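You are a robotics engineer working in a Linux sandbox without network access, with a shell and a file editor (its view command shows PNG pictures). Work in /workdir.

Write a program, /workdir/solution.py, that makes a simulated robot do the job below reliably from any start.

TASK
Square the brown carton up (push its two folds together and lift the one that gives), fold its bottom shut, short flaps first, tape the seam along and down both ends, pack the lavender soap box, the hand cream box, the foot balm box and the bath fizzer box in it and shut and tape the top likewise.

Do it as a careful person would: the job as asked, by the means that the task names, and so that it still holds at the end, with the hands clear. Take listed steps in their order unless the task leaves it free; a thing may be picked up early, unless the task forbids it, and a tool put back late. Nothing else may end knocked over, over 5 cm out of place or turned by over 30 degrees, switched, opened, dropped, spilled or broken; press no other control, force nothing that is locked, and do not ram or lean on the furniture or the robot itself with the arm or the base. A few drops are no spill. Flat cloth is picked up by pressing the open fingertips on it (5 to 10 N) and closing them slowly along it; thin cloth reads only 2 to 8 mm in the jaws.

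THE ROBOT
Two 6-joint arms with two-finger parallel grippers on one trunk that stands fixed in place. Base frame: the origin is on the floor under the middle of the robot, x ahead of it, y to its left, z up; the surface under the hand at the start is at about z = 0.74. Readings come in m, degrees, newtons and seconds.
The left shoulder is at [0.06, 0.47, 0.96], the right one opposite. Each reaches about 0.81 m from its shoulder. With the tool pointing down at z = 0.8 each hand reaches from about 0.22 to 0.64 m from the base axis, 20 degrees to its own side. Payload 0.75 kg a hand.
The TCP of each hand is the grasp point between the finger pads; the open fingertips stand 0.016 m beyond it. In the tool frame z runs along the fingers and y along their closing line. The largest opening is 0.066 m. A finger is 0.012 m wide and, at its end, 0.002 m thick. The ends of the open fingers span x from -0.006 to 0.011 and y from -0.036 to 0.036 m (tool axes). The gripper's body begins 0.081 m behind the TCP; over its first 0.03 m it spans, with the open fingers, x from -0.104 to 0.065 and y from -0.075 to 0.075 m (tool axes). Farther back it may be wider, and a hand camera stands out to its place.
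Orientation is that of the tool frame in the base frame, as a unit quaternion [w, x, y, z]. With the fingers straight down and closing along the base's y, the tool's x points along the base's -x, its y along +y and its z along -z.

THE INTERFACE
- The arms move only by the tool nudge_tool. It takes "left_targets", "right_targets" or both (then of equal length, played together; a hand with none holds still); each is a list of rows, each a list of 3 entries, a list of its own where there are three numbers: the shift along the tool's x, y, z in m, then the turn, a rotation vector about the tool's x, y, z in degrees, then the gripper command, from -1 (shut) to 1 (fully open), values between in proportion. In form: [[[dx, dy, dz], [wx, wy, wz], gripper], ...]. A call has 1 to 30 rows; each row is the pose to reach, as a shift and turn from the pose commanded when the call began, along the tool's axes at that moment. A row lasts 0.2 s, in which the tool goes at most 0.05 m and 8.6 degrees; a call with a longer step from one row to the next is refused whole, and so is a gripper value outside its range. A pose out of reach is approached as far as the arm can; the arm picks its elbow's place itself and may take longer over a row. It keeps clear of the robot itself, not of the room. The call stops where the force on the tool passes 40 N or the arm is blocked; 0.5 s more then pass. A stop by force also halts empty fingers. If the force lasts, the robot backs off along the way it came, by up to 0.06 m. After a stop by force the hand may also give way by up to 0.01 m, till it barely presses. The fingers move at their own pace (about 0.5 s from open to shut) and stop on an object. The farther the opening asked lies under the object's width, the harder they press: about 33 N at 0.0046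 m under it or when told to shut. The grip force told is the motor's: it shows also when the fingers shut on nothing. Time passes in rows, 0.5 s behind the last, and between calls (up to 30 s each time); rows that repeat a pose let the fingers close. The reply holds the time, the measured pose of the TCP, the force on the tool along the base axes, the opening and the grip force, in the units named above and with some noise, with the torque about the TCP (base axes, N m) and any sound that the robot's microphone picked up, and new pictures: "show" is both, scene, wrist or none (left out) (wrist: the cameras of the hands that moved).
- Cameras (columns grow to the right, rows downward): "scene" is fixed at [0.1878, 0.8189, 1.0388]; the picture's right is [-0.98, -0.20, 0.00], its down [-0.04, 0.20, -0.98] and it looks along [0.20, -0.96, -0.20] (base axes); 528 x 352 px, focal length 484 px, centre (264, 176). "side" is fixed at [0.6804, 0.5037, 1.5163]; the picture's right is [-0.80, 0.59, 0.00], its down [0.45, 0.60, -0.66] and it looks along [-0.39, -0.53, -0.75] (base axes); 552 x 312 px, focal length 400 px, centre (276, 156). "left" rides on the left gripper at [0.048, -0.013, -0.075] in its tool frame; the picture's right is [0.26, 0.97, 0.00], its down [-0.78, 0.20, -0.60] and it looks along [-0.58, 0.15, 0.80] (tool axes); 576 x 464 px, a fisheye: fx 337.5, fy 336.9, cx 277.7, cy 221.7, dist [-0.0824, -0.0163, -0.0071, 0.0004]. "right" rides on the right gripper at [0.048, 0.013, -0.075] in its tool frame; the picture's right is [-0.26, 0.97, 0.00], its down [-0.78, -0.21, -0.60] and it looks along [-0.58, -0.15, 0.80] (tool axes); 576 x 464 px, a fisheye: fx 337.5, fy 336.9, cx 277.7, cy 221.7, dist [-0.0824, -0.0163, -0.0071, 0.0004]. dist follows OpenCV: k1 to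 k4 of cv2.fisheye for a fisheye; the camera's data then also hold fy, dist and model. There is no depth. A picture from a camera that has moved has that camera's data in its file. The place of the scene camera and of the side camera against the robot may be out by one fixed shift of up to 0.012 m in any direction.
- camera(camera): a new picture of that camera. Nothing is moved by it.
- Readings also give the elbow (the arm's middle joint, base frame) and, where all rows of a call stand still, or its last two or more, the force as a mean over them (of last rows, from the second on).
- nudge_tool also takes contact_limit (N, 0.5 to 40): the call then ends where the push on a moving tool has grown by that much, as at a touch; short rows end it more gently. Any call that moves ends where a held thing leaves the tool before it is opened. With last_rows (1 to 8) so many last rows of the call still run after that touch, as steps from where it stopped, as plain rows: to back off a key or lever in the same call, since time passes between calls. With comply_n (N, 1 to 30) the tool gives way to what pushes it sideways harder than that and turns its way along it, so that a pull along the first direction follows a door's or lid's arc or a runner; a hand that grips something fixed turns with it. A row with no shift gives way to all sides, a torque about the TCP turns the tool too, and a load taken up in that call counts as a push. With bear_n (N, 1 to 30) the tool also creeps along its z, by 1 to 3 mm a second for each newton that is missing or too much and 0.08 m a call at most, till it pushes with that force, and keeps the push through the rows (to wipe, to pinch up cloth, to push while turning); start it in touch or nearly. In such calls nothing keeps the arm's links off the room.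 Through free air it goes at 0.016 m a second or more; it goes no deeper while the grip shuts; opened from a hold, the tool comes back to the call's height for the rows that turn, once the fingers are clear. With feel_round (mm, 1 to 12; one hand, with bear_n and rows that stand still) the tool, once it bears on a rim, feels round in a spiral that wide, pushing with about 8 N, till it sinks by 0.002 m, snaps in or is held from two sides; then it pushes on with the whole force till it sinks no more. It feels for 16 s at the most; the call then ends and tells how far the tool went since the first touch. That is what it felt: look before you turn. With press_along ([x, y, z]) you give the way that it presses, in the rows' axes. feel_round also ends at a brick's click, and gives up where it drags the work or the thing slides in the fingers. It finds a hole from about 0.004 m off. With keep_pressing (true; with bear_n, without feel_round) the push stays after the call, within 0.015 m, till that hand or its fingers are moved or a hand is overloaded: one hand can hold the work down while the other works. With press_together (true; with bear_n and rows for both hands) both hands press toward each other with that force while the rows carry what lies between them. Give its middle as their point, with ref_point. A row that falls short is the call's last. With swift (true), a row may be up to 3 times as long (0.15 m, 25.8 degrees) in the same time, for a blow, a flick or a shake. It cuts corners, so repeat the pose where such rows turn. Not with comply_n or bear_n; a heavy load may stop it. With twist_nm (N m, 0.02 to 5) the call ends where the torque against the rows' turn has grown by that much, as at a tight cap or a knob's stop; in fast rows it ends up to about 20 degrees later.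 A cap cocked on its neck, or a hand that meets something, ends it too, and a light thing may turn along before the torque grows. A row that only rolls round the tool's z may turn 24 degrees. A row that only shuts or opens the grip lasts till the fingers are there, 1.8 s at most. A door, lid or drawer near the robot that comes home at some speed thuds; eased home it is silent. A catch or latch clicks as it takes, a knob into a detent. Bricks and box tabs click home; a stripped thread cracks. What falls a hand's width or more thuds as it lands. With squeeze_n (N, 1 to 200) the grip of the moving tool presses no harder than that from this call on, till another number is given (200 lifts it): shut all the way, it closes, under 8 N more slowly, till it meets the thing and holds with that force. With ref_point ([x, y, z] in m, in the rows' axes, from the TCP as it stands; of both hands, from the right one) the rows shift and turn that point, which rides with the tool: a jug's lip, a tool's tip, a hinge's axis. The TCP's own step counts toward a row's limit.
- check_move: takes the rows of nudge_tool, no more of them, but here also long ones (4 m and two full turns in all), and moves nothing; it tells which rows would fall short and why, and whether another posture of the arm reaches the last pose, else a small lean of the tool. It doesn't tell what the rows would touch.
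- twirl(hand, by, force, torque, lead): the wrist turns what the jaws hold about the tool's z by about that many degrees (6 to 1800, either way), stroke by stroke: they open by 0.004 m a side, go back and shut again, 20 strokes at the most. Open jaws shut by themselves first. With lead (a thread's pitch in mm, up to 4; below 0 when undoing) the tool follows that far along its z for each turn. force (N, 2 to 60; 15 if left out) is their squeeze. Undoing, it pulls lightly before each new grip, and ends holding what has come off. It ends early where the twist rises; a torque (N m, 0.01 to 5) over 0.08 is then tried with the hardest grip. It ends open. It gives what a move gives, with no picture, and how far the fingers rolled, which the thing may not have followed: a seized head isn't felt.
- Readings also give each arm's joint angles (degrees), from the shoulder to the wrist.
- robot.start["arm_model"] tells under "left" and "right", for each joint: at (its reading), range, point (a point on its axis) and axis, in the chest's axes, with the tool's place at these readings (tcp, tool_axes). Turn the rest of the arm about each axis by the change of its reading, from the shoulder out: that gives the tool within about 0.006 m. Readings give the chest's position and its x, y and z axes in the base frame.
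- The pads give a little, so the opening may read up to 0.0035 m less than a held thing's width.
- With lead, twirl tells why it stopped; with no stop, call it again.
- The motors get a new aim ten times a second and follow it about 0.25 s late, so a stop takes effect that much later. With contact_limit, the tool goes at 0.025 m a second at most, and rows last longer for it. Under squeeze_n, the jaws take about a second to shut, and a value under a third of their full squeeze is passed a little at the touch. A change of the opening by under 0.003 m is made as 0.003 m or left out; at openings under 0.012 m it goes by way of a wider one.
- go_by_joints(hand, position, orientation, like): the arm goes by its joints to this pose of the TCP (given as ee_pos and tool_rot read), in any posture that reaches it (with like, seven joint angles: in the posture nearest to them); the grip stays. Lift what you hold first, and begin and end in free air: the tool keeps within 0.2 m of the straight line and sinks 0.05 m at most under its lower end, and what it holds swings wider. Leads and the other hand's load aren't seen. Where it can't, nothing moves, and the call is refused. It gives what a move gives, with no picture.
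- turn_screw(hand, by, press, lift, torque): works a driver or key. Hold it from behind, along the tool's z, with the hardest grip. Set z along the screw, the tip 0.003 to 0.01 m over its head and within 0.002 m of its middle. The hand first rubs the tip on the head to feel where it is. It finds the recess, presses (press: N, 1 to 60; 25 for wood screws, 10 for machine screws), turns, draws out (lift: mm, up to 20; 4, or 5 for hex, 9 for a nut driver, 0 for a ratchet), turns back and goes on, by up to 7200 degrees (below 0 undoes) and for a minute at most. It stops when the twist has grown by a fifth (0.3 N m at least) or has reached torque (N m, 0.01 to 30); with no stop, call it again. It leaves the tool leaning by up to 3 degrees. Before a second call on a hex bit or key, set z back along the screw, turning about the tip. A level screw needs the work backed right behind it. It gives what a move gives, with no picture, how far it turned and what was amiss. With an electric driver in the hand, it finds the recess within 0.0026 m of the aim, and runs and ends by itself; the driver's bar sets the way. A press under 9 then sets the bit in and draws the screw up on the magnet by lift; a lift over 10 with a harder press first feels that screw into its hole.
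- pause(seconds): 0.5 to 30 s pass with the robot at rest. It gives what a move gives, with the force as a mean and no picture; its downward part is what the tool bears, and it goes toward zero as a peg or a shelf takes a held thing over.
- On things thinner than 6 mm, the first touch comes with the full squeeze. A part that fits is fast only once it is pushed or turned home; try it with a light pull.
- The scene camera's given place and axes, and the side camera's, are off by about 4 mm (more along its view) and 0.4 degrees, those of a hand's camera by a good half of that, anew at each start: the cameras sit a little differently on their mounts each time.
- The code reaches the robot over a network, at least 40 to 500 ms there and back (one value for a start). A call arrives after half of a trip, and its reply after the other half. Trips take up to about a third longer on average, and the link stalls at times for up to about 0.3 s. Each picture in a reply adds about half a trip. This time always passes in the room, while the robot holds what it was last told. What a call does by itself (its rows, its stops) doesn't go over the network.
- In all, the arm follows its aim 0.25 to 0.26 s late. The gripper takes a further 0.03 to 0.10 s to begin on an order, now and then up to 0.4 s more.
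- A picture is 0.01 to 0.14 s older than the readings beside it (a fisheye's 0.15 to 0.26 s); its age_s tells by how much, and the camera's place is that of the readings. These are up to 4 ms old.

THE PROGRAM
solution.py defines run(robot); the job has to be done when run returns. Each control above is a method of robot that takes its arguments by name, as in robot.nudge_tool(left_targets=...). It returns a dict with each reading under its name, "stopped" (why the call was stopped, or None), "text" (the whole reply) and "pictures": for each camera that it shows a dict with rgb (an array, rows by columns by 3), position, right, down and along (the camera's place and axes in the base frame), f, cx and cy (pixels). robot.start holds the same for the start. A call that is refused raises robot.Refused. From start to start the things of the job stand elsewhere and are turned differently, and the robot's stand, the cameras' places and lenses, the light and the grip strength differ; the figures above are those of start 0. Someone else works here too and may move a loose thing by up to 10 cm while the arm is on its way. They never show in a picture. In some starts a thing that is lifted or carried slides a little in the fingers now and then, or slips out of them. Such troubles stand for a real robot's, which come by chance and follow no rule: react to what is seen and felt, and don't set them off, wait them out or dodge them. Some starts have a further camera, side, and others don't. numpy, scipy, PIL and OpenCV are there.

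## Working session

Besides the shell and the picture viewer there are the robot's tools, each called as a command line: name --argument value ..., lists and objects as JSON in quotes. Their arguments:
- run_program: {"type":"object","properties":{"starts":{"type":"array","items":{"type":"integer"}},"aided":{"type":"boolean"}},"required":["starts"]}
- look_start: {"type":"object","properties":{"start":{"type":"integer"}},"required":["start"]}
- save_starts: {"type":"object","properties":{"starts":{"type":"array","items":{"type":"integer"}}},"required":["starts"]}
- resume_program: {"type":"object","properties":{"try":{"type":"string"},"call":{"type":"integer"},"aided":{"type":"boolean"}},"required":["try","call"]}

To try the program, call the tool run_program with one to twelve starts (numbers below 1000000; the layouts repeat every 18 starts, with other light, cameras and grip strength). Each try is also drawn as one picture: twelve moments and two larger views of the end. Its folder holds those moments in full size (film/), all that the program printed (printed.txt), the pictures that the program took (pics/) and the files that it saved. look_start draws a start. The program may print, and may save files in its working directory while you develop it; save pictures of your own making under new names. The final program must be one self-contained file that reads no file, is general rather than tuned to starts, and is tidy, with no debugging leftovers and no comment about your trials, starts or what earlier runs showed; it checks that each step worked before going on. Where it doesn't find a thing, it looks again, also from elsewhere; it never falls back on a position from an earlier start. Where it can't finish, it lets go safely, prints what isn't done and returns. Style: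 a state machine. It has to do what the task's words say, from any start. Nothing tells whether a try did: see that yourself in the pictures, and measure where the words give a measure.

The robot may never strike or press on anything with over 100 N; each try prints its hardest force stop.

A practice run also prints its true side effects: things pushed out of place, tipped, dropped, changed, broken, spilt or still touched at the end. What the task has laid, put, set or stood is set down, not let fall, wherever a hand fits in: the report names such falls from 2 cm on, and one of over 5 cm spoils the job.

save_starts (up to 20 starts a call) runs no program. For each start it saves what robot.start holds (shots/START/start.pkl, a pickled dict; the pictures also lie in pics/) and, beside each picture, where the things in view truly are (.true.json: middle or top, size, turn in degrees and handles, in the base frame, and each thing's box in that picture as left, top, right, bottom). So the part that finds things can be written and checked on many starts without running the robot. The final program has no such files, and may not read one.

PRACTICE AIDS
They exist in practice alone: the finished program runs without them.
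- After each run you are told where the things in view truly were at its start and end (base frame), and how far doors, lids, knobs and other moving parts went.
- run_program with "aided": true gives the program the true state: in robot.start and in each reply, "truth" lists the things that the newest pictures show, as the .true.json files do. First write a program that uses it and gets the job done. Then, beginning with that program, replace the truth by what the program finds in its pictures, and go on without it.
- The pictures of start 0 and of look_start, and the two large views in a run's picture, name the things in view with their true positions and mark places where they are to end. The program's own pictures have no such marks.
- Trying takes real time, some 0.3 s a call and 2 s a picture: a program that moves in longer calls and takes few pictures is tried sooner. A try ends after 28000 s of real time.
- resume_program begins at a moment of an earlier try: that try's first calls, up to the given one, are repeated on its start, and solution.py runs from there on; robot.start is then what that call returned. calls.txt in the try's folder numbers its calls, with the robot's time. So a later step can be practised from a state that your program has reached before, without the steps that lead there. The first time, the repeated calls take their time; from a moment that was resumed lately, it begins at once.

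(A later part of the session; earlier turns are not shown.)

resume_program --try "061_start1" --call 294 --aided true

```text
start 1: the program ran to its end; ended at 623 s after 1 calls; force stops 0; side effects: care carton back bottom is still touched; care carton front bottom is still touched; picture: runs/070_start1/film.png
truly, at the start (base frame, m): brown carton middle [0.446, -0.038, 0.742], turned -105.0 degrees; lavender soap box middle [0.355, 0.338, 0.759], turned -62.0 degrees; brown carton inside top [0.403, -0.027, 0.813], turned -105.0 degrees; hand cream box middle [0.432, 0.373, 0.761], turned -62.0 degrees; foot balm box middle [0.416, 0.214, 0.758], turned -62.0 degrees; bath fizzer box middle [0.494, 0.247, 0.769], turned -62.0 degrees; brown carton left bottom flap middle [0.374, 0.012, 0.748], turned to 0.0 degrees (shut 90.0, open 0.0); brown carton front bottom flap middle [0.362, -0.016, 0.742], turned to 0.0 degrees (shut 90.0, open 0.0); brown carton left wall middle [0.454, -0.009, 0.748], turned to 2.0 degrees (shut 90.0, open 0.0); brown carton back bottom flap middle [0.327, -0.152, 0.751], turned to 0.0 degrees (shut 90.0, open 0.0); brown carton back wall middle [0.41, -0.174, 0.751], turned to 178.0 degrees (shut 90.0, open 0.0); brown carton right bottom flap middle [0.323, -0.182, 0.744], turned to -0.0 degrees (shut 90.0, open 0.0); brown carton left top flap middle [0.533, -0.03, 0.748], turned to 0.0 degrees (shut 90.0, open 0.0); brown carton front top flap middle [0.529, -0.06, 0.742], turned to 0.0 degrees (shut 90.0, open 0.0); brown carton right wall middle [0.402, -0.203, 0.744], turned to 2.0 degrees (shut 90.0, open 0.0); brown carton back top flap middle [0.494, -0.196, 0.751], turned to 0.0 degrees (shut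 90.0, open 0.0)
truly, at the end (base frame, m): brown carton middle [0.361, -0.171, 0.861], turned -17.0 degrees; lavender soap box middle [0.354, 0.38, 0.759], turned -62.0 degrees; brown carton inside top [0.382, -0.102, 0.906], turned -17.0 degrees; hand cream box middle [0.432, 0.416, 0.761], turned -62.0 degrees; foot balm box middle [0.416, 0.257, 0.758], turned -62.0 degrees; bath fizzer box middle [0.494, 0.29, 0.769], turned -62.0 degrees; brown carton left bottom flap middle [0.32, -0.084, 0.902], turned to 100.7 degrees (shut 90.0, open 0.0); brown carton back bottom flap middle [0.396, -0.069, 0.912], turned to 89.9 degrees (shut 90.0, open 0.0); brown carton front bottom flap middle [0.372, -0.137, 0.912], turned to 90.2 degrees (shut 90.0, open 0.0); brown carton left wall middle [0.286, -0.073, 0.861], turned to 88.5 degrees (shut 90.0, open 0.0); brown carton back wall middle [0.406, -0.034, 0.861], turned to 91.5 degrees (shut 90.0, open 0.0); brown carton right bottom flap middle [0.448, -0.121, 0.903], turned to 99.1 degrees (shut 90.0, open 0.0); brown carton left top flap middle [0.286, -0.073, 0.779], turned to -0.0 degrees (shut 90.0, open 0.0); brown carton right wall middle [0.481, -0.132, 0.861], turned to 88.5 degrees (shut 90.0, open 0.0); brown carton back top flap middle [0.406, -0.035, 0.775], turned to 0.5 degrees (shut 90.0, open 0.0); tape gun middle [0.439, -0.479, 0.769], turned 15.0 degrees
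truly, parts that move: brown carton left bottom flap turns from 90 (shut) to 0 (open) degrees: 0 at the start, 0 to 105.6 on the way, 100.7 at the end; brown carton front bottom flap turns from 90 (shut) to 0 (open) degrees: 0 at the start, 0 to 91 on the way, 90.2 at the end; brown carton left wall turns from 90 (shut) to 0 (open) degrees: 2 at the start, 2 to 88.6 on the way, 88.5 at the end; brown carton back bottom flap turns from 90 (shut) to 0 (open) degrees: 0 at the start, 0 to 90.8 on the way, 89.9 at the end; brown carton back wall turns from 90 (shut) to 0 (open) degrees: 178 at the start, 91.4 to 178 on the way, 91.5 at the end; brown carton right bottom flap turns from 90 (shut) to 0 (open) degrees: -0 at the start, -0 to 99.1 on the way, 99.1 at the end; brown carton left top flap turns from 90 (shut) to 0 (open) degrees: 0 at the start, 0 to 0 on the way, -0 at the end; brown carton front top flap turns from 90 (shut) to 0 (open) degrees: 0 at the start, 0 to 0 on the way, 0 at the end
```

```bash
cd /workdir; cut -c1-200 runs/070_start1/log.txt
```

```text
resumed tape 294
   ! 295 stopped in row 4 (right hand): the held thing left the tool; the commanded pose is now the measured one
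Traceback (most recent call last):
  File "/workdir/dev/g3.py", line 6, in run
    J.go("right", taping_plan(rim)[0][2])
    ~~~~^^^^^^^^^^^^^^^^^^^^^^^^^^^^^^^^^
  File "/workdir/dev/sol.py", line 1566, in go
    self.travel(hand, track[0])
    ~~~~~~~~~~~^^^^^^^^^^^^^^^^
  File "/workdir/dev/sol.py", line 1558, in travel
    expect(not stopped, f"the {hand} hand was stopped on its way: {stopped}")
    ~~~~~~^^^^^^^^^^^^^^^^^^^^^^^^^^^^^^^^^^^^^^^^^^^^^^^^^^^^^^^^^^^^^^^^^^^
  File "/workdir/dev/sol.py", line 24, in expect
    raise Trouble(otherwise)
sol.Trouble: the right hand was stopped on its way: stopped in row 4 (right hand): the held thing left the tool; the commanded pose is now the measured one
```

```bash
cd /workdir; ls src dev tmp | head -150; wc -l src/*.py
```

```text
dev:
cfg.py
cfg_tape.py
dry.py
e1.py
e10.py
e11.py
e12.py
e13.py
e14.py
e15.py
e16.py
e17.py
e18.py
e19.py
e2.py
e20.py
e21.py
e22.py
e23.py
e24.py
e25.py
e26.py
e27.py
e28.py
e29.py
e3.py
e30.py
e31.py
e32.py
e33.py
e34.py
e35.py
e36.py
e4.py
e5.py
e6.py
e7.py
e8.py
e9.py
f1.py
f2.py
fake.py
g1.py
g2.py
g3.py
gunlab.py
kin.py
lab.py
pnp.py
rig.py
sol.py
sol_old.py
vis.py

src:
10_geometry.py
20_motion.py
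25_space.py
30_camera.py
40_flat.py
45_table.py
50_views.py
60_carton.py
61_touches.py
62_boxes.py
65_gun.py
70_bench.py
80_job.py

tmp:
004_start10.pkl
004_start15.pkl
006_start1.pkl
a.png
b.png
build.sh
c1.py
c2.py
c3.py
c4.py
c5.py
c6.py
col.py
crop.py
cropl.sh
d1.py
d2.py
d3.py
d4.py
d5.py
e.py
ed.py
g1.py
g2.py
h1.py
h2.py
h3.py
h4.py
h5.py
h6.py
h7.py
h8.py
h9.py
k1.py
k2.py
kp.py
lag.py
lay.py
m_left0.png
m_left1.png
m_right0.png
m_right1.png
m_scene0.png
m_scene1.png
m_side0.png
m_side1.png
mont.py
o.txt
out.sh
p1.py
plan.py
plan2.py
q.py
q2.py
scan1.py
summ.py
t1.py
t2.py
t3.py
tab.py
use.sh
   182 src/10_geometry.py
   224 src/20_motion.py
   153 src/25_space.py
   207 src/30_camera.py
    99 src/40_flat.py
    42 src/45_table.py
    93 src/50_views.py
    82 src/60_carton.py
   173 src/61_touches.py
   106 src/62_boxes.py
   133 src/65_gun.py
   273 src/70_bench.py
   427 src/80_job.py
  2194 total
```

```bash
cd /workdir; cat src/80_job.py
```

```text
# ----------------------------------------------------------------- the job

SQUARING_PLACE, CREASING_PLACE = on_table(0.39, -0.05, -90), on_table(0.38, -0.1, 110)
CLOSING_PLACE, PACKING_PLACE = on_table(0.375, -0.11, 165), on_table(0.32, 0.01, 185)


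class Job(Workbench):
    """The state machine. Each state is a method that returns the name of the next one."""

    def __init__(self, robot):
        super().__init__(robot)
        self.tray_home = self.gun_home = self.stroke = None
        self.visits = Counter()

    def step(self, state):
        print(state.replace("_", " "))
        self.visits[state] += 1
        return getattr(self, state)()

    def survey(self):
        """Look over the table from high up and find the flat carton and the tray roughly."""
        self.views, self.sightings = [], []
        for y, tilt in ((0.16, -20), (0.16, -38), (0.44, -20)):
            self.move(Pose((0.28, y, 1.08), aim(0, tilt)), Pose((0.28, -y - 0.04, 1.08), aim(0, tilt)), speed=0.2)
            self.views += [self.look(hand) for hand in HANDS]
        (self.flat, flat_score), (self.tray, tray_score) = (max(map(spot, self.views), key=lambda found: found[1])
                                                            for spot in (spot_flat, spot_tray))
        expect(min(flat_score, tray_score) > 0.25, "the flat carton or the tray does not show")
        self.table = Table(self.views, [self.flat @ corners_of(*FLAT_BLOCK), self.tray @ TRAY_SHAPE])
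        return "calibrate"

    def calibrate(self):
        """Learn how far the motors' readings are out: the right arm's from the flat carton, the left's from the tray."""
        expect(self.sight("right", "flat", 9) > 4, "the right camera cannot make out the flat carton")
        expect(self.sight("left", "tray", 9) > 4, "the left camera cannot make out the tray")
        self.learn()
        return "take_stock"

    def take_stock(self):
        """Find the tape gun and the boxes, and map the free part of the table."""
        self.find_gun([view for view in self.views if view.hand == "right"])
        self.table = Table(self.views, [self.flat @ corners_of(*FLAT_BLOCK), self.tray @ TRAY_SHAPE]
                           + [self.gun @ corners_of(*part) for part in GUN_PARTS])
        self.find_boxes([view for view in self.views if view.hand == "left"][-5:], BOXES)
        self.tray_home, self.gun_home = self.tray, self.gun
        return "clear_tray"

    def clear_tray(self):
        """Slide the tray to the left, out of the carton's way."""
        def room(tray):
            return min(self.clearance(tray @ block_points(*TRAY_BLOCK), "tray", *BOXES) / 0.02, self.table.depth([tray.p]) / 0.005 - 17)

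        x, y = self.tray.p[:2]
        goals = [on_table(a, b, self.tray.yaw) for b in np.arange(0.34, y + 0.04, -0.015)
                 for a in sorted(np.arange(0.34, 0.52, 0.02), key=lambda a: abs(a - np.clip(x, 0.38, 0.44)))]
        goal = easiest(goals, room)
        if goal:
            self.forget("tray")
            self.slide_tray(goal)
            views = self.inspect("left", self.tray @ TRAY_SHAPE, 3)
            self.find_tray(views)
            self.find_boxes(views, BOXES)
        return "align_flat"

    def squaring_ease(self, flat):
        opened = Carton(flat @ lying(0), ON_FLAPS)
        room = min(self.clearance(flat @ block_points(*FLAT_BLOCK), "carton") / 0.015, 
                   self.table.depth(flat @ [(NEAR_FOLD, 0, 0), (FAR_FOLD, 0, 0)]) / 0.01 - 7)
        ease = room > 0 and min(room, self.ease(squaring_plan(flat) + straightening_plan(flat, 40), "carton"))
        plans = pinching_plans(opened, ["right"], [0], swinging_up(opened, CREASING_PLACE @ Pose(R=rot_z(180))), SWING_BEND)
        return ease and min(ease, max((self.ease(plan, "carton") for plan in plans), default=0))

    def align_flat(self):
        """Drag the flat carton to where both hands can work on its folds."""
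        places = [moved(SQUARING_PLACE, x, y, yaw) for x in np.arange(-0.09, 0.12, 0.015) for y in np.arange(-0.135, 0.1, 0.015)
                  for yaw in (0, -10, 10, -20, 20)]
        goal = easiest(by_distance(places, SQUARING_PLACE), self.squaring_ease)
        expect(goal, "there is no room to square the carton")
        if self.squaring_ease(self.flat) < 0.5 * self.squaring_ease(goal):
            way = slide_way(self.flat, goal, lambda place: self.clearance(place @ block_points(*FLAT_BLOCK), "carton"))
            expect(way, "there is no way to drag the flat carton")
            axes = {hand: [aim(SIDE[hand] * heading, tilt, roll) for tilt in (25, 12, 35) for heading in (70, 40, 90) for roll in (180, 90, -90)]
                    for hand in HANDS}
            self.forget("flat")
            if self.slide([self.flat] + way, {hand: product([(x, 0, FLAT_TOP)], axes[hand]) for hand, x in zip(HANDS, (-0.03, 0.17))}, 10, "carton"):
                self.flat = goal
            else:
                way = [Pose(place.p + (place.R - self.flat.R) @ FLAT_MIDDLE, self.flat.R) for place in [self.flat] + way[:9]]
                expect(self.slide(way, {"right": product([FLAT_MIDDLE], axes["right"])}, 10, "carton"), "the flat carton is out of reach")
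                self.flat = way[-1]
        return "sight_flat"

    def sight_flat(self):
        """Let both cameras see the flat carton, which also ties the two arms' errors together."""
        self.park("left")
        found = [self.sight(hand, "flat", 3) for hand in HANDS[::-1]]
        expect(found[0], "the flat carton does not show")
        self.learn()
        return "open_flat" if found[1] and self.squaring_ease(self.flat) > 0 else "align_flat"

    def open_flat(self):
        """Push the two folds together and lift the far one, which gives."""
        flat, force = self.flat, 6 + 4 * self.visits["open_flat"]
        for (hand, _, poses), opening in zip(squaring_plan(flat), (SHUT, OPEN)):
            self.go(hand, poses, opening)
        self.move(backstop(flat, -0.109, 0.02), poke(flat, 0.248, 0.02), speed=0.06)
        self.settle(*HANDS)
        self.move(backstop(flat, -0.109, 0.0025, 0, 4), poke(flat, 0.248, 0.007, 0, 7), speed=0.025)
        touches = backstop(flat, -0.09, 0.0025, 10, 4), poke(flat, 0.248, 0.007, 3, 7)
        self.move(*touches, speed=0.02)
        near, far = ((flat.inv() @ (self.arms[hand].pose @ touch.point))[0] for hand, touch in zip(HANDS, touches))
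        expect(abs(far - near - 0.337) < 0.012, "the fingers are not on both folds")
        self.move(backstop(flat, near, 0.0025, max(0.7 * force, 10), 5), poke(flat, far - 0.001, 0.025, force, 1), speed=0.03, hold=1)
        self.move(backstop(flat, near, 0.0025, force / 2, 4), [lift_fold(flat, near, a, force) for a in (25, 45, 65, 90)], speed=0.04)
        self.move(backstop(flat, near, 0.0025, 0, 3), [lift_fold(flat, near, a, 2) for a in (75, 60, 45, 33)], speed=0.06)
        self.move(backstop(flat, near - 0.04, 0.05), lift_fold(flat, near, 33, 0).shifted(flat.R @ (0.03, 0, 0.05)), speed=0.08)
        self.carton = Carton(flat @ Pose((near - NEAR_FOLD, 0, 0)) @ lying(49), ON_FLAPS, skew=49)
        try:
            self.find_carton(skew=12)
        except Trouble:
            self.carton = None
            raise
        return "straighten"

    def straighten(self):
        """Bend the walls well past square, so that they spring back to it."""
        flat, first = self.carton.rim @ lying(self.carton.skew).inv(), min(90 - self.carton.skew, 80)
        for (hand, _, poses), opening in zip(straightening_plan(flat, first), (SHUT, OPEN)):
            self.go(hand, poses, opening)
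        self.move(backstop(flat, -0.112, 0.004), straddle(flat, NEAR_FOLD, first, back=0.02, up=0.005), speed=0.05)
        self.move(backstop(flat, NEAR_FOLD, 0.0025, 2, 4), speed=0.025)
        stages = [(angle, 7, 3) for angle in np.linspace(first + 5, 85, 4)] + [(94, 8, 5), (94, 7, 18)]
        self.move(backstop(flat, NEAR_FOLD, 0.0025, 5, 4), [straddle(flat, NEAR_FOLD, *stage) for stage in stages], speed=0.06)
        self.move([backstop(flat, x, z) for x, z in ((-0.12, 0.015), (-0.16, 0.09), (-0.2, 0.16))], speed=0.12)
        angle = 94
        for stages in (((100, 5, 18), (112, 3, 16)),) + (((124, 1, 12), (136, 1, 12)),) * 3:
            flat = flat.shifted(self.right.miss(straddle(flat, NEAR_FOLD, angle)) * (1, 1, 0))
            self.move(right=[straddle(flat, NEAR_FOLD, max(a, angle), *forces) for a, *forces in stages], speed=0.05)
            height = (self.right.pose @ UPPER_FINGER)[2] - TABLE - 2 * BOARD
            angle = max(180 - np.degrees(np.arcsin(min(1, height / WIDTH))), 104)
            if angle > 132:
                break
        self.wait(4)
        flat = flat.shifted(self.right.miss(straddle(flat, NEAR_FOLD, angle)) * (1, 1, 0))
        self.move(right=[straddle(flat, NEAR_FOLD, a, 0, 2) for a in (125, 112, 100, 88)] + [straddle(flat, NEAR_FOLD, 86, up=0.06)], speed=0.05)
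        self.carton = Carton(flat @ lying(0), ON_FLAPS)
        self.find_carton(skew=10)
        expect(abs(self.carton.skew) < 9, "the carton is not square yet")
        return "stand_up"

    def stand_up(self):
        """Swing the lying carton up by a flap, bottom upward."""
        carton = self.carton
        for yaw, y, x in product((-70, -90), (-0.1, -0.14, -0.06, -0.19), (0.38, 0.35, 0.42)):
            rims = swinging_up(carton, on_table(x, y, yaw))
            if (self.carton_room(rims[-1]) > 0.5 and all(self.clearance(carton.at(rim).points(), "carton") > 0.01 for rim in rims[2:])
                    and self.pinch(["right"], [0], rims, SWING_BEND)):
                self.find_carton()
                return "fold_short_flaps"
        raise Trouble("the lying carton is out of reach")

    def closing_ease(self, carton):
        """For the bottom: long flaps, tape and turning over. For the top, where it cannot be moved in between: all flaps and tape."""
        plan = folding_plan(carton.rim, min(carton.angles[::2]) - 5) + taping_plan(carton.rim)
        if carton.depth == ON_BOTTOM:
            return self.ease(creasing_plan(carton) + plan, "carton")
        shut = Carton(carton.rim, carton.depth, [90] * 4)
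        swept = np.vstack([shut.at(flipped(shut, angle, 0.02)).points() for angle in (45, 90, 135)])
        return min(self.ease(plan + flipping_plan(shut), "carton"), self.clearance(swept, "carton") / 0.015)

    def fold_short_flaps(self):
        """Fold both short flaps in and crease them, so that they stay down."""
        if self.carton.depth == ON_FLAPS:
            self.place_carton(lambda carton: self.ease(creasing_plan(carton), "carton"), CREASING_PLACE)
        else:
            self.place_carton(self.closing_ease, CLOSING_PLACE)
        carton = self.carton
        for hand, _, poses in creasing_plan(carton):
            self.go(hand, poses, 0.054)
        self.work(crease, carton, (0, 0.055, 0.054, 0.015), speed=0.06)
        self.settle(*HANDS, within=0.003)
        self.work(crease, carton, *[(angle, radius, 0.054, 0, force) for angle, radius, force in (
            (0, 0.055, 0), (20, 0.052, 2), (45, 0.048, 3), (70, 0.044, 5), (90, 0.04, 6), (110, 0.038, 6))], speed=0.05)
        for angle, opening in ((130, 0.036), (150, 0.024), (160, 0.016)):
            self.work(crease, carton, (angle, 0.036, opening, 0, 7), opening=opening, speed=0.02, hold=2, squeeze_n=15)
        self.wait(5)
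        self.work(crease, carton, (130, 0.036, 0.054), (90, 0.04, 0.054), (50, 0.05, 0.054, 0.02), opening=0.054, speed=0.06, squeeze_n=200)
        self.rise(*HANDS, height=0.045)
        self.carton.angles[1::2] = 90
        return "fold_long_flaps"

    def fold_long_flaps(self):
        """Fold both long flaps over and leave the left hand holding them down."""
        self.find_carton()
        if self.carton.depth == ON_FLAPS:
            self.place_carton(self.closing_ease, CLOSING_PLACE)
        rim, first = self.carton.rim, min(self.carton.angles[::2]) - 5
        for (hand, _, poses), opening in zip(folding_plan(rim, first), (OPEN, SHUT)):
            self.go(hand, poses, opening)
        self.work(fold, rim, (first, 0.055, 0.015), speed=0.06)
        self.settle(*HANDS, within=0.003)
        self.work(fold, rim, *[(angle, np.interp(angle, (35, 90), (0.055, 0.043)), 0, np.interp(angle, (-60, 35, 90), (0, 4, 8)))
                               for angle in np.linspace(first + 10, 90, 8)], speed=0.05)
        expect(all(self.arms[hand].miss(fold(rim, hand, 90, 0.043))[2] < 0.012 for hand in HANDS), "the long flaps do not go down")
        self.move([hold_seam(rim, *stage) for stage in ((0, 7, 7), (42, 7, 7), (42, 0, 15))], turn=20, hold=1)
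        self.left.holds = "flaps"
        self.carton.angles[::2] = 90
        self.move(right=[fold(rim, "right", 90, 0.04, 0.01), fold(rim, "right", 90, 0.04, 0.06).shifted(rim.R @ (0, 0.04, 0))], speed=0.06)
        return "fetch_gun"

    def fetch_gun(self):
        """Take the tape gun by its handle."""
        self.find_carton()
        for _ in range(3):
            grasp = self.gun @ GUN_GRASP
            self.go("right", [grasp.shifted(0, 0, 0.09), grasp], OPEN)
            place, share = fit_gun([self.look("right")], self.gun)
            if share > 0.4 and place.gap(self.gun)[0] < 0.015:
                break
            self.find_gun([])
        else:
            raise Trouble("the tape gun does not lie where it was seen")
        self.gun, grasp = place, place @ GUN_GRASP
        self.move(right=[grasp.shifted(0, 0, 0.05), grasp.shifted(0, 0, 0.01)], speed=0.06, opening=0.046)
        self.settle("right")
        self.move(right=grasp, speed=0.025, hold=1)
        self.settle("right", within=0.003)
        self.grip("right", SHUT, 6)
        expect(abs(self.right.width - HANDLE_WIDTH) < 0.005, "the fingers are not on the gun's handle")
        self.right.holds, self.right.load = "tape gun", GUN_LOAD
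        self.move(right=grasp.shifted(0, 0, 0.15), speed=0.05, hold=2)
        return "tape" if measure_hold(self.look("right"), self.right.pose) else "retake_gun"

    def lay_gun(self):
        """Lay the tape gun back where it was found."""
        grasp = self.gun_home @ GUN_GRASP
        self.go("right", [grasp.shifted(0, 0, 0.17), grasp])
        self.move(right=grasp.shifted(0, 0, 0.05), speed=0.05)
        self.move(right=grasp, speed=0.025, hold=1, contact_limit=15)
        self.grip("right", 0.05, 3)
        self.gun, self.right.holds, self.right.load = self.gun_home, None, NO_LOAD
        self.rise("right", height=0.1)

    def retake_gun(self):
        """The gun has slipped in the fingers: lay it down, to take it afresh."""
        self.lay_gun()
        return "fetch_gun"

    def tape(self):
        """Lead the gun up the far wall and along the seam."""
        rim = self.carton.rim
        self.go("right", taping_plan(rim)[0][2])
        hold = measure_hold(self.look("right"), self.right.pose)
        if not hold:
            return "retake_gun"
        stroke = self.stroke = Stroke(self, rim, hold, (-0.15, -0.03, -3, 0, 0))
        stroke.run((-0.128, -0.04, -3, 0, 0))
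        stroke.correct(ALL_AXES)
        for x in np.arange(0.002, 0.03, 0.004) - END_WALL:
            stroke.run((x, -0.04, -3, 3, 0), speed=0.018)
            stroke.correct(ALONG_WALL)
            if stroke.twist() > 0.0005:
                break
        stroke.run((x, -0.015, -3, 3, 0), speed=0.018)
        stroke.correct(ALONG_WALL, 0.003)
        for z in np.arange(SEAM - 0.002, 0.035, 0.004):
            stroke.run((min(x, -0.1), z, -3, 2, 0), speed=0.018)
            if stroke.twist() < 0.0004:
                break
        stroke.run((-0.092, z, -3, 1, -6), speed=0.018)
        for x in (-0.075, -0.045, -0.012):
            stroke.run((x, SEAM, -3, 1, -7))
            stroke.correct(ALONG_TOP)
        self.rise("left", height=0.075)
        self.move([hold_down(rim, 0.06), hold_down(rim, 0, 3), hold_down(rim, 0, 16)], speed=0.06, hold=1)
        for x in (0.03, 0.07, 0.096):
            stroke.run((x, SEAM, -3, 1, -7))
            stroke.correct(ALONG_TOP)
        return "tape_end"

    def tape_end(self):
        """Lead the gun down the near wall and tip it back, which cuts the tape."""
        stroke = self.stroke
        stroke.run((0.102, SEAM, -3, 1, -5), (0.102, SEAM, 30, 0, -3), (0.102, SEAM, 60, 0, -2))
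        stroke.correct(ALONG_TOP)
        stroke.run((0.122, SEAM - 0.004, 63, 0, -1), (0.131, -0.006, 66, 0, 0), speed=0.018)
        stroke.run((0.124 + 0.4 * stroke.uplift(), -0.014 - stroke.uplift(), 66, 0, 0), speed=0.018)
        stroke.correct(ALL_AXES)
        for z in (-0.016, -0.03, -0.046):
            stroke.run((END_WALL, min(z - stroke.uplift(), stroke.station[1]), 66, -5, 0), speed=0.015)
            stroke.correct(ALONG_WALL, 0.006)
        for lean in range(56, 10, -10):
            stroke.run((END_WALL, -0.046 - stroke.uplift() / 2, lean, -4, 0))
            stroke.correct(ALONG_WALL, 0.01)
            if "snap" in stroke.heard:
                break
        stroke.extra[:] = 0
        stroke.run((0.135, -0.04, lean, 0, 0))
        stroke.run((0.135, 0.04, max(lean, 40), 0, 0), speed=0.06)
        return "return_gun"

    def return_gun(self):
        """Put the tape gun away and let go of the carton."""
        self.lay_gun()
        self.rise("left")
        self.left.holds = None
        return "turn_over" if self.carton.depth == ON_FLAPS else "clear_carton"

    def turn_over(self):
        """Squeeze the carton between the hands and turn it onto its taped bottom."""
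        self.find_carton()
        carton = self.carton
        for (hand, _, poses), opening in zip(flipping_plan(carton), (SHUT, OPEN)):
            self.go(hand, poses, opening)
        self.settle(*HANDS)
        self.work(flip, carton, (0, 0), (0, 0, 0, 8), speed=0.03, hold=1)
        self.work(flip, carton, *[(angle, 0.02, 0, 8) for angle in range(0, 181, 10)], speed=0.08, turn=25)
        self.work(flip, carton, (180, -0.002, 0, 8), speed=0.04, hold=1)
        self.work(flip, carton, (180, 0, 0.04), speed=0.05)
        self.carton = Carton(standing(carton.rim, ON_BOTTOM), ON_BOTTOM)
        self.find_carton()
        return "spread_flaps"

    def packing_ease(self, carton):
        ease = self.ease(packing_plan(carton.rim), "carton")
        blocks = Carton(carton.rim, carton.depth, (-75, 0, -75, 0)).blocks()
        for name, place in self.boxes.items():
            ease = ease and min(ease, max(self.ease(plan, "carton", "tray", *BOXES, besides=blocks)
                                          for plan in picking_plans(place, BOXES[name])))
        return ease

    def spread_flaps(self):
        """Bend the long top flaps outward, to make room for the hand."""
        self.place_carton(lambda carton: self.ease(spreading_plan(carton.rim), "carton") and self.packing_ease(carton),
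                          PACKING_PLACE, range(-70, 41, 10))
        rim = self.carton.rim
        for hand, _, poses in spreading_plan(rim):
            self.go(hand, poses, OPEN)
        self.settle(*HANDS, within=0.003)
        self.work(spread, rim, (0, 0.05, 0.012), speed=0.04)
        self.work(spread, rim, *[(angle, 0.05, 0, min(angle / 30, 4)) for angle in range(10, 151, 20)], speed=0.05)
        self.work(spread, rim, *[(angle,) for angle in range(130, 49, -20)], speed=0.06)
        self.rise(*HANDS, height=0.08)
        self.carton.angles[::2] = -80
        self.find_carton()
        expect(max(self.carton.angles[::2]) < -60, "the long flaps stand in the way")
        return "pack"

    def pack(self):
        """Set the next box into the carton."""
        name = next(iter(self.boxes))
        box, arm, seat = BOXES[name], self.left, box_seat(self.carton.rim, BOXES[name])
        self.park("right")
        for _ in range(3):
            plans = sorted(picking_plans(self.boxes[name], box), key=lambda plan: plan[0][2][1].gap(seat)[1])
            plan = easiest(plans, lambda plan: 3 * self.ease(plan, name, "tray"))
            expect(plan, f"the {name} is out of reach")
            self.go("left", plan[0][2], OPEN)
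            place, score = match_top([self.look("left")], box, self.boxes[name], 0.012, range(-6, 7, 2))
            if score > 0.25:
                break
            self.find_boxes([], [name])
        else:
            raise Trouble(f"the {name} does not lie where it was seen")
        grasp = place @ self.boxes[name].inv() @ plan[0][2][1]
        self.move(grasp.shifted(0, 0, 0.03), speed=0.06, opening=box_opening(box))
        self.settle("left")
        self.move(grasp, speed=0.04)
        self.settle("left")
        self.grip("left", SHUT, 7, squeeze_n=12)
        expect(abs(arm.width - box.size[1]) < 0.006, f"the fingers are not on the {name}")
        arm.holds, arm.load = name, box_grasp(box).inv() @ block_points(*box_block(box))
        self.move(grasp.shifted(0, 0, 0.08), speed=0.08, hold=1)
        self.go("left", [seat.shifted(0, 0, 0.12), seat])
        self.settle("left", within=0.003)
        self.move(seat.shifted(0, 0, 0.02), speed=0.06)
        self.settle("left", within=0.003)
        self.move(seat, speed=0.03, hold=1)
        self.settle("left", within=0.003)
        self.grip("left", box.size[1] + 0.008, 3, squeeze_n=200)
        arm.holds, arm.load = None, NO_LOAD
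        del self.boxes[name]
        self.move(seat.shifted(0, 0, 0.12), speed=0.08)
        if self.boxes:
            return "pack"
        self.find_carton()
        return "fold_short_flaps"

    def clear_carton(self):
        """Slide the finished carton away from where the tray belongs."""
        self.find_carton()
        carton, home = self.carton, Block(self.tray_home, *TRAY_BLOCK)

        def room(rim):
            return min(self.carton_room(rim), home.distance(carton.at(rim).points()) / 0.025)

        if room(carton.rim) < 0.5:
            shifts = sorted(product(np.arange(-0.04, 0.13, 0.02), np.arange(-0.26, 0, 0.02), [0]), key=np.linalg.norm)
            goal = easiest((carton.rim.shifted(shift) for shift in shifts), room)
            expect(goal, "there is no room for the finished carton")
            grips = product([(0, 0, BOARD)], [aim(heading, 20, roll) for heading in (60, 30, 90) for roll in (180, 90, -90)])
            expect(self.slide([carton.rim.toward(goal, t) for t in (0, 0.5, 1)], {"right": grips}, 12, "carton"), "the carton is out of reach")
            self.carton = carton.at(goal)
            self.find_carton()
        return "return_tray"

    def return_tray(self):
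        """Slide the tray back to where it stood."""
        for _ in range(3):
            self.find_tray(self.inspect("left", self.tray @ TRAY_SHAPE, 2))
            if self.tray.gap(self.tray_home)[0] < 0.025:
                return "finish"
            self.slide_tray(Pose(self.tray_home.p, self.tray.R))
        raise Trouble("the tray is not back in its place")

    def finish(self):
        for hand in HANDS:
            self.park(hand)
        return None


def run(robot):
    job, state = Job(robot), "survey"
    while state:
        state = job.step(state)
```

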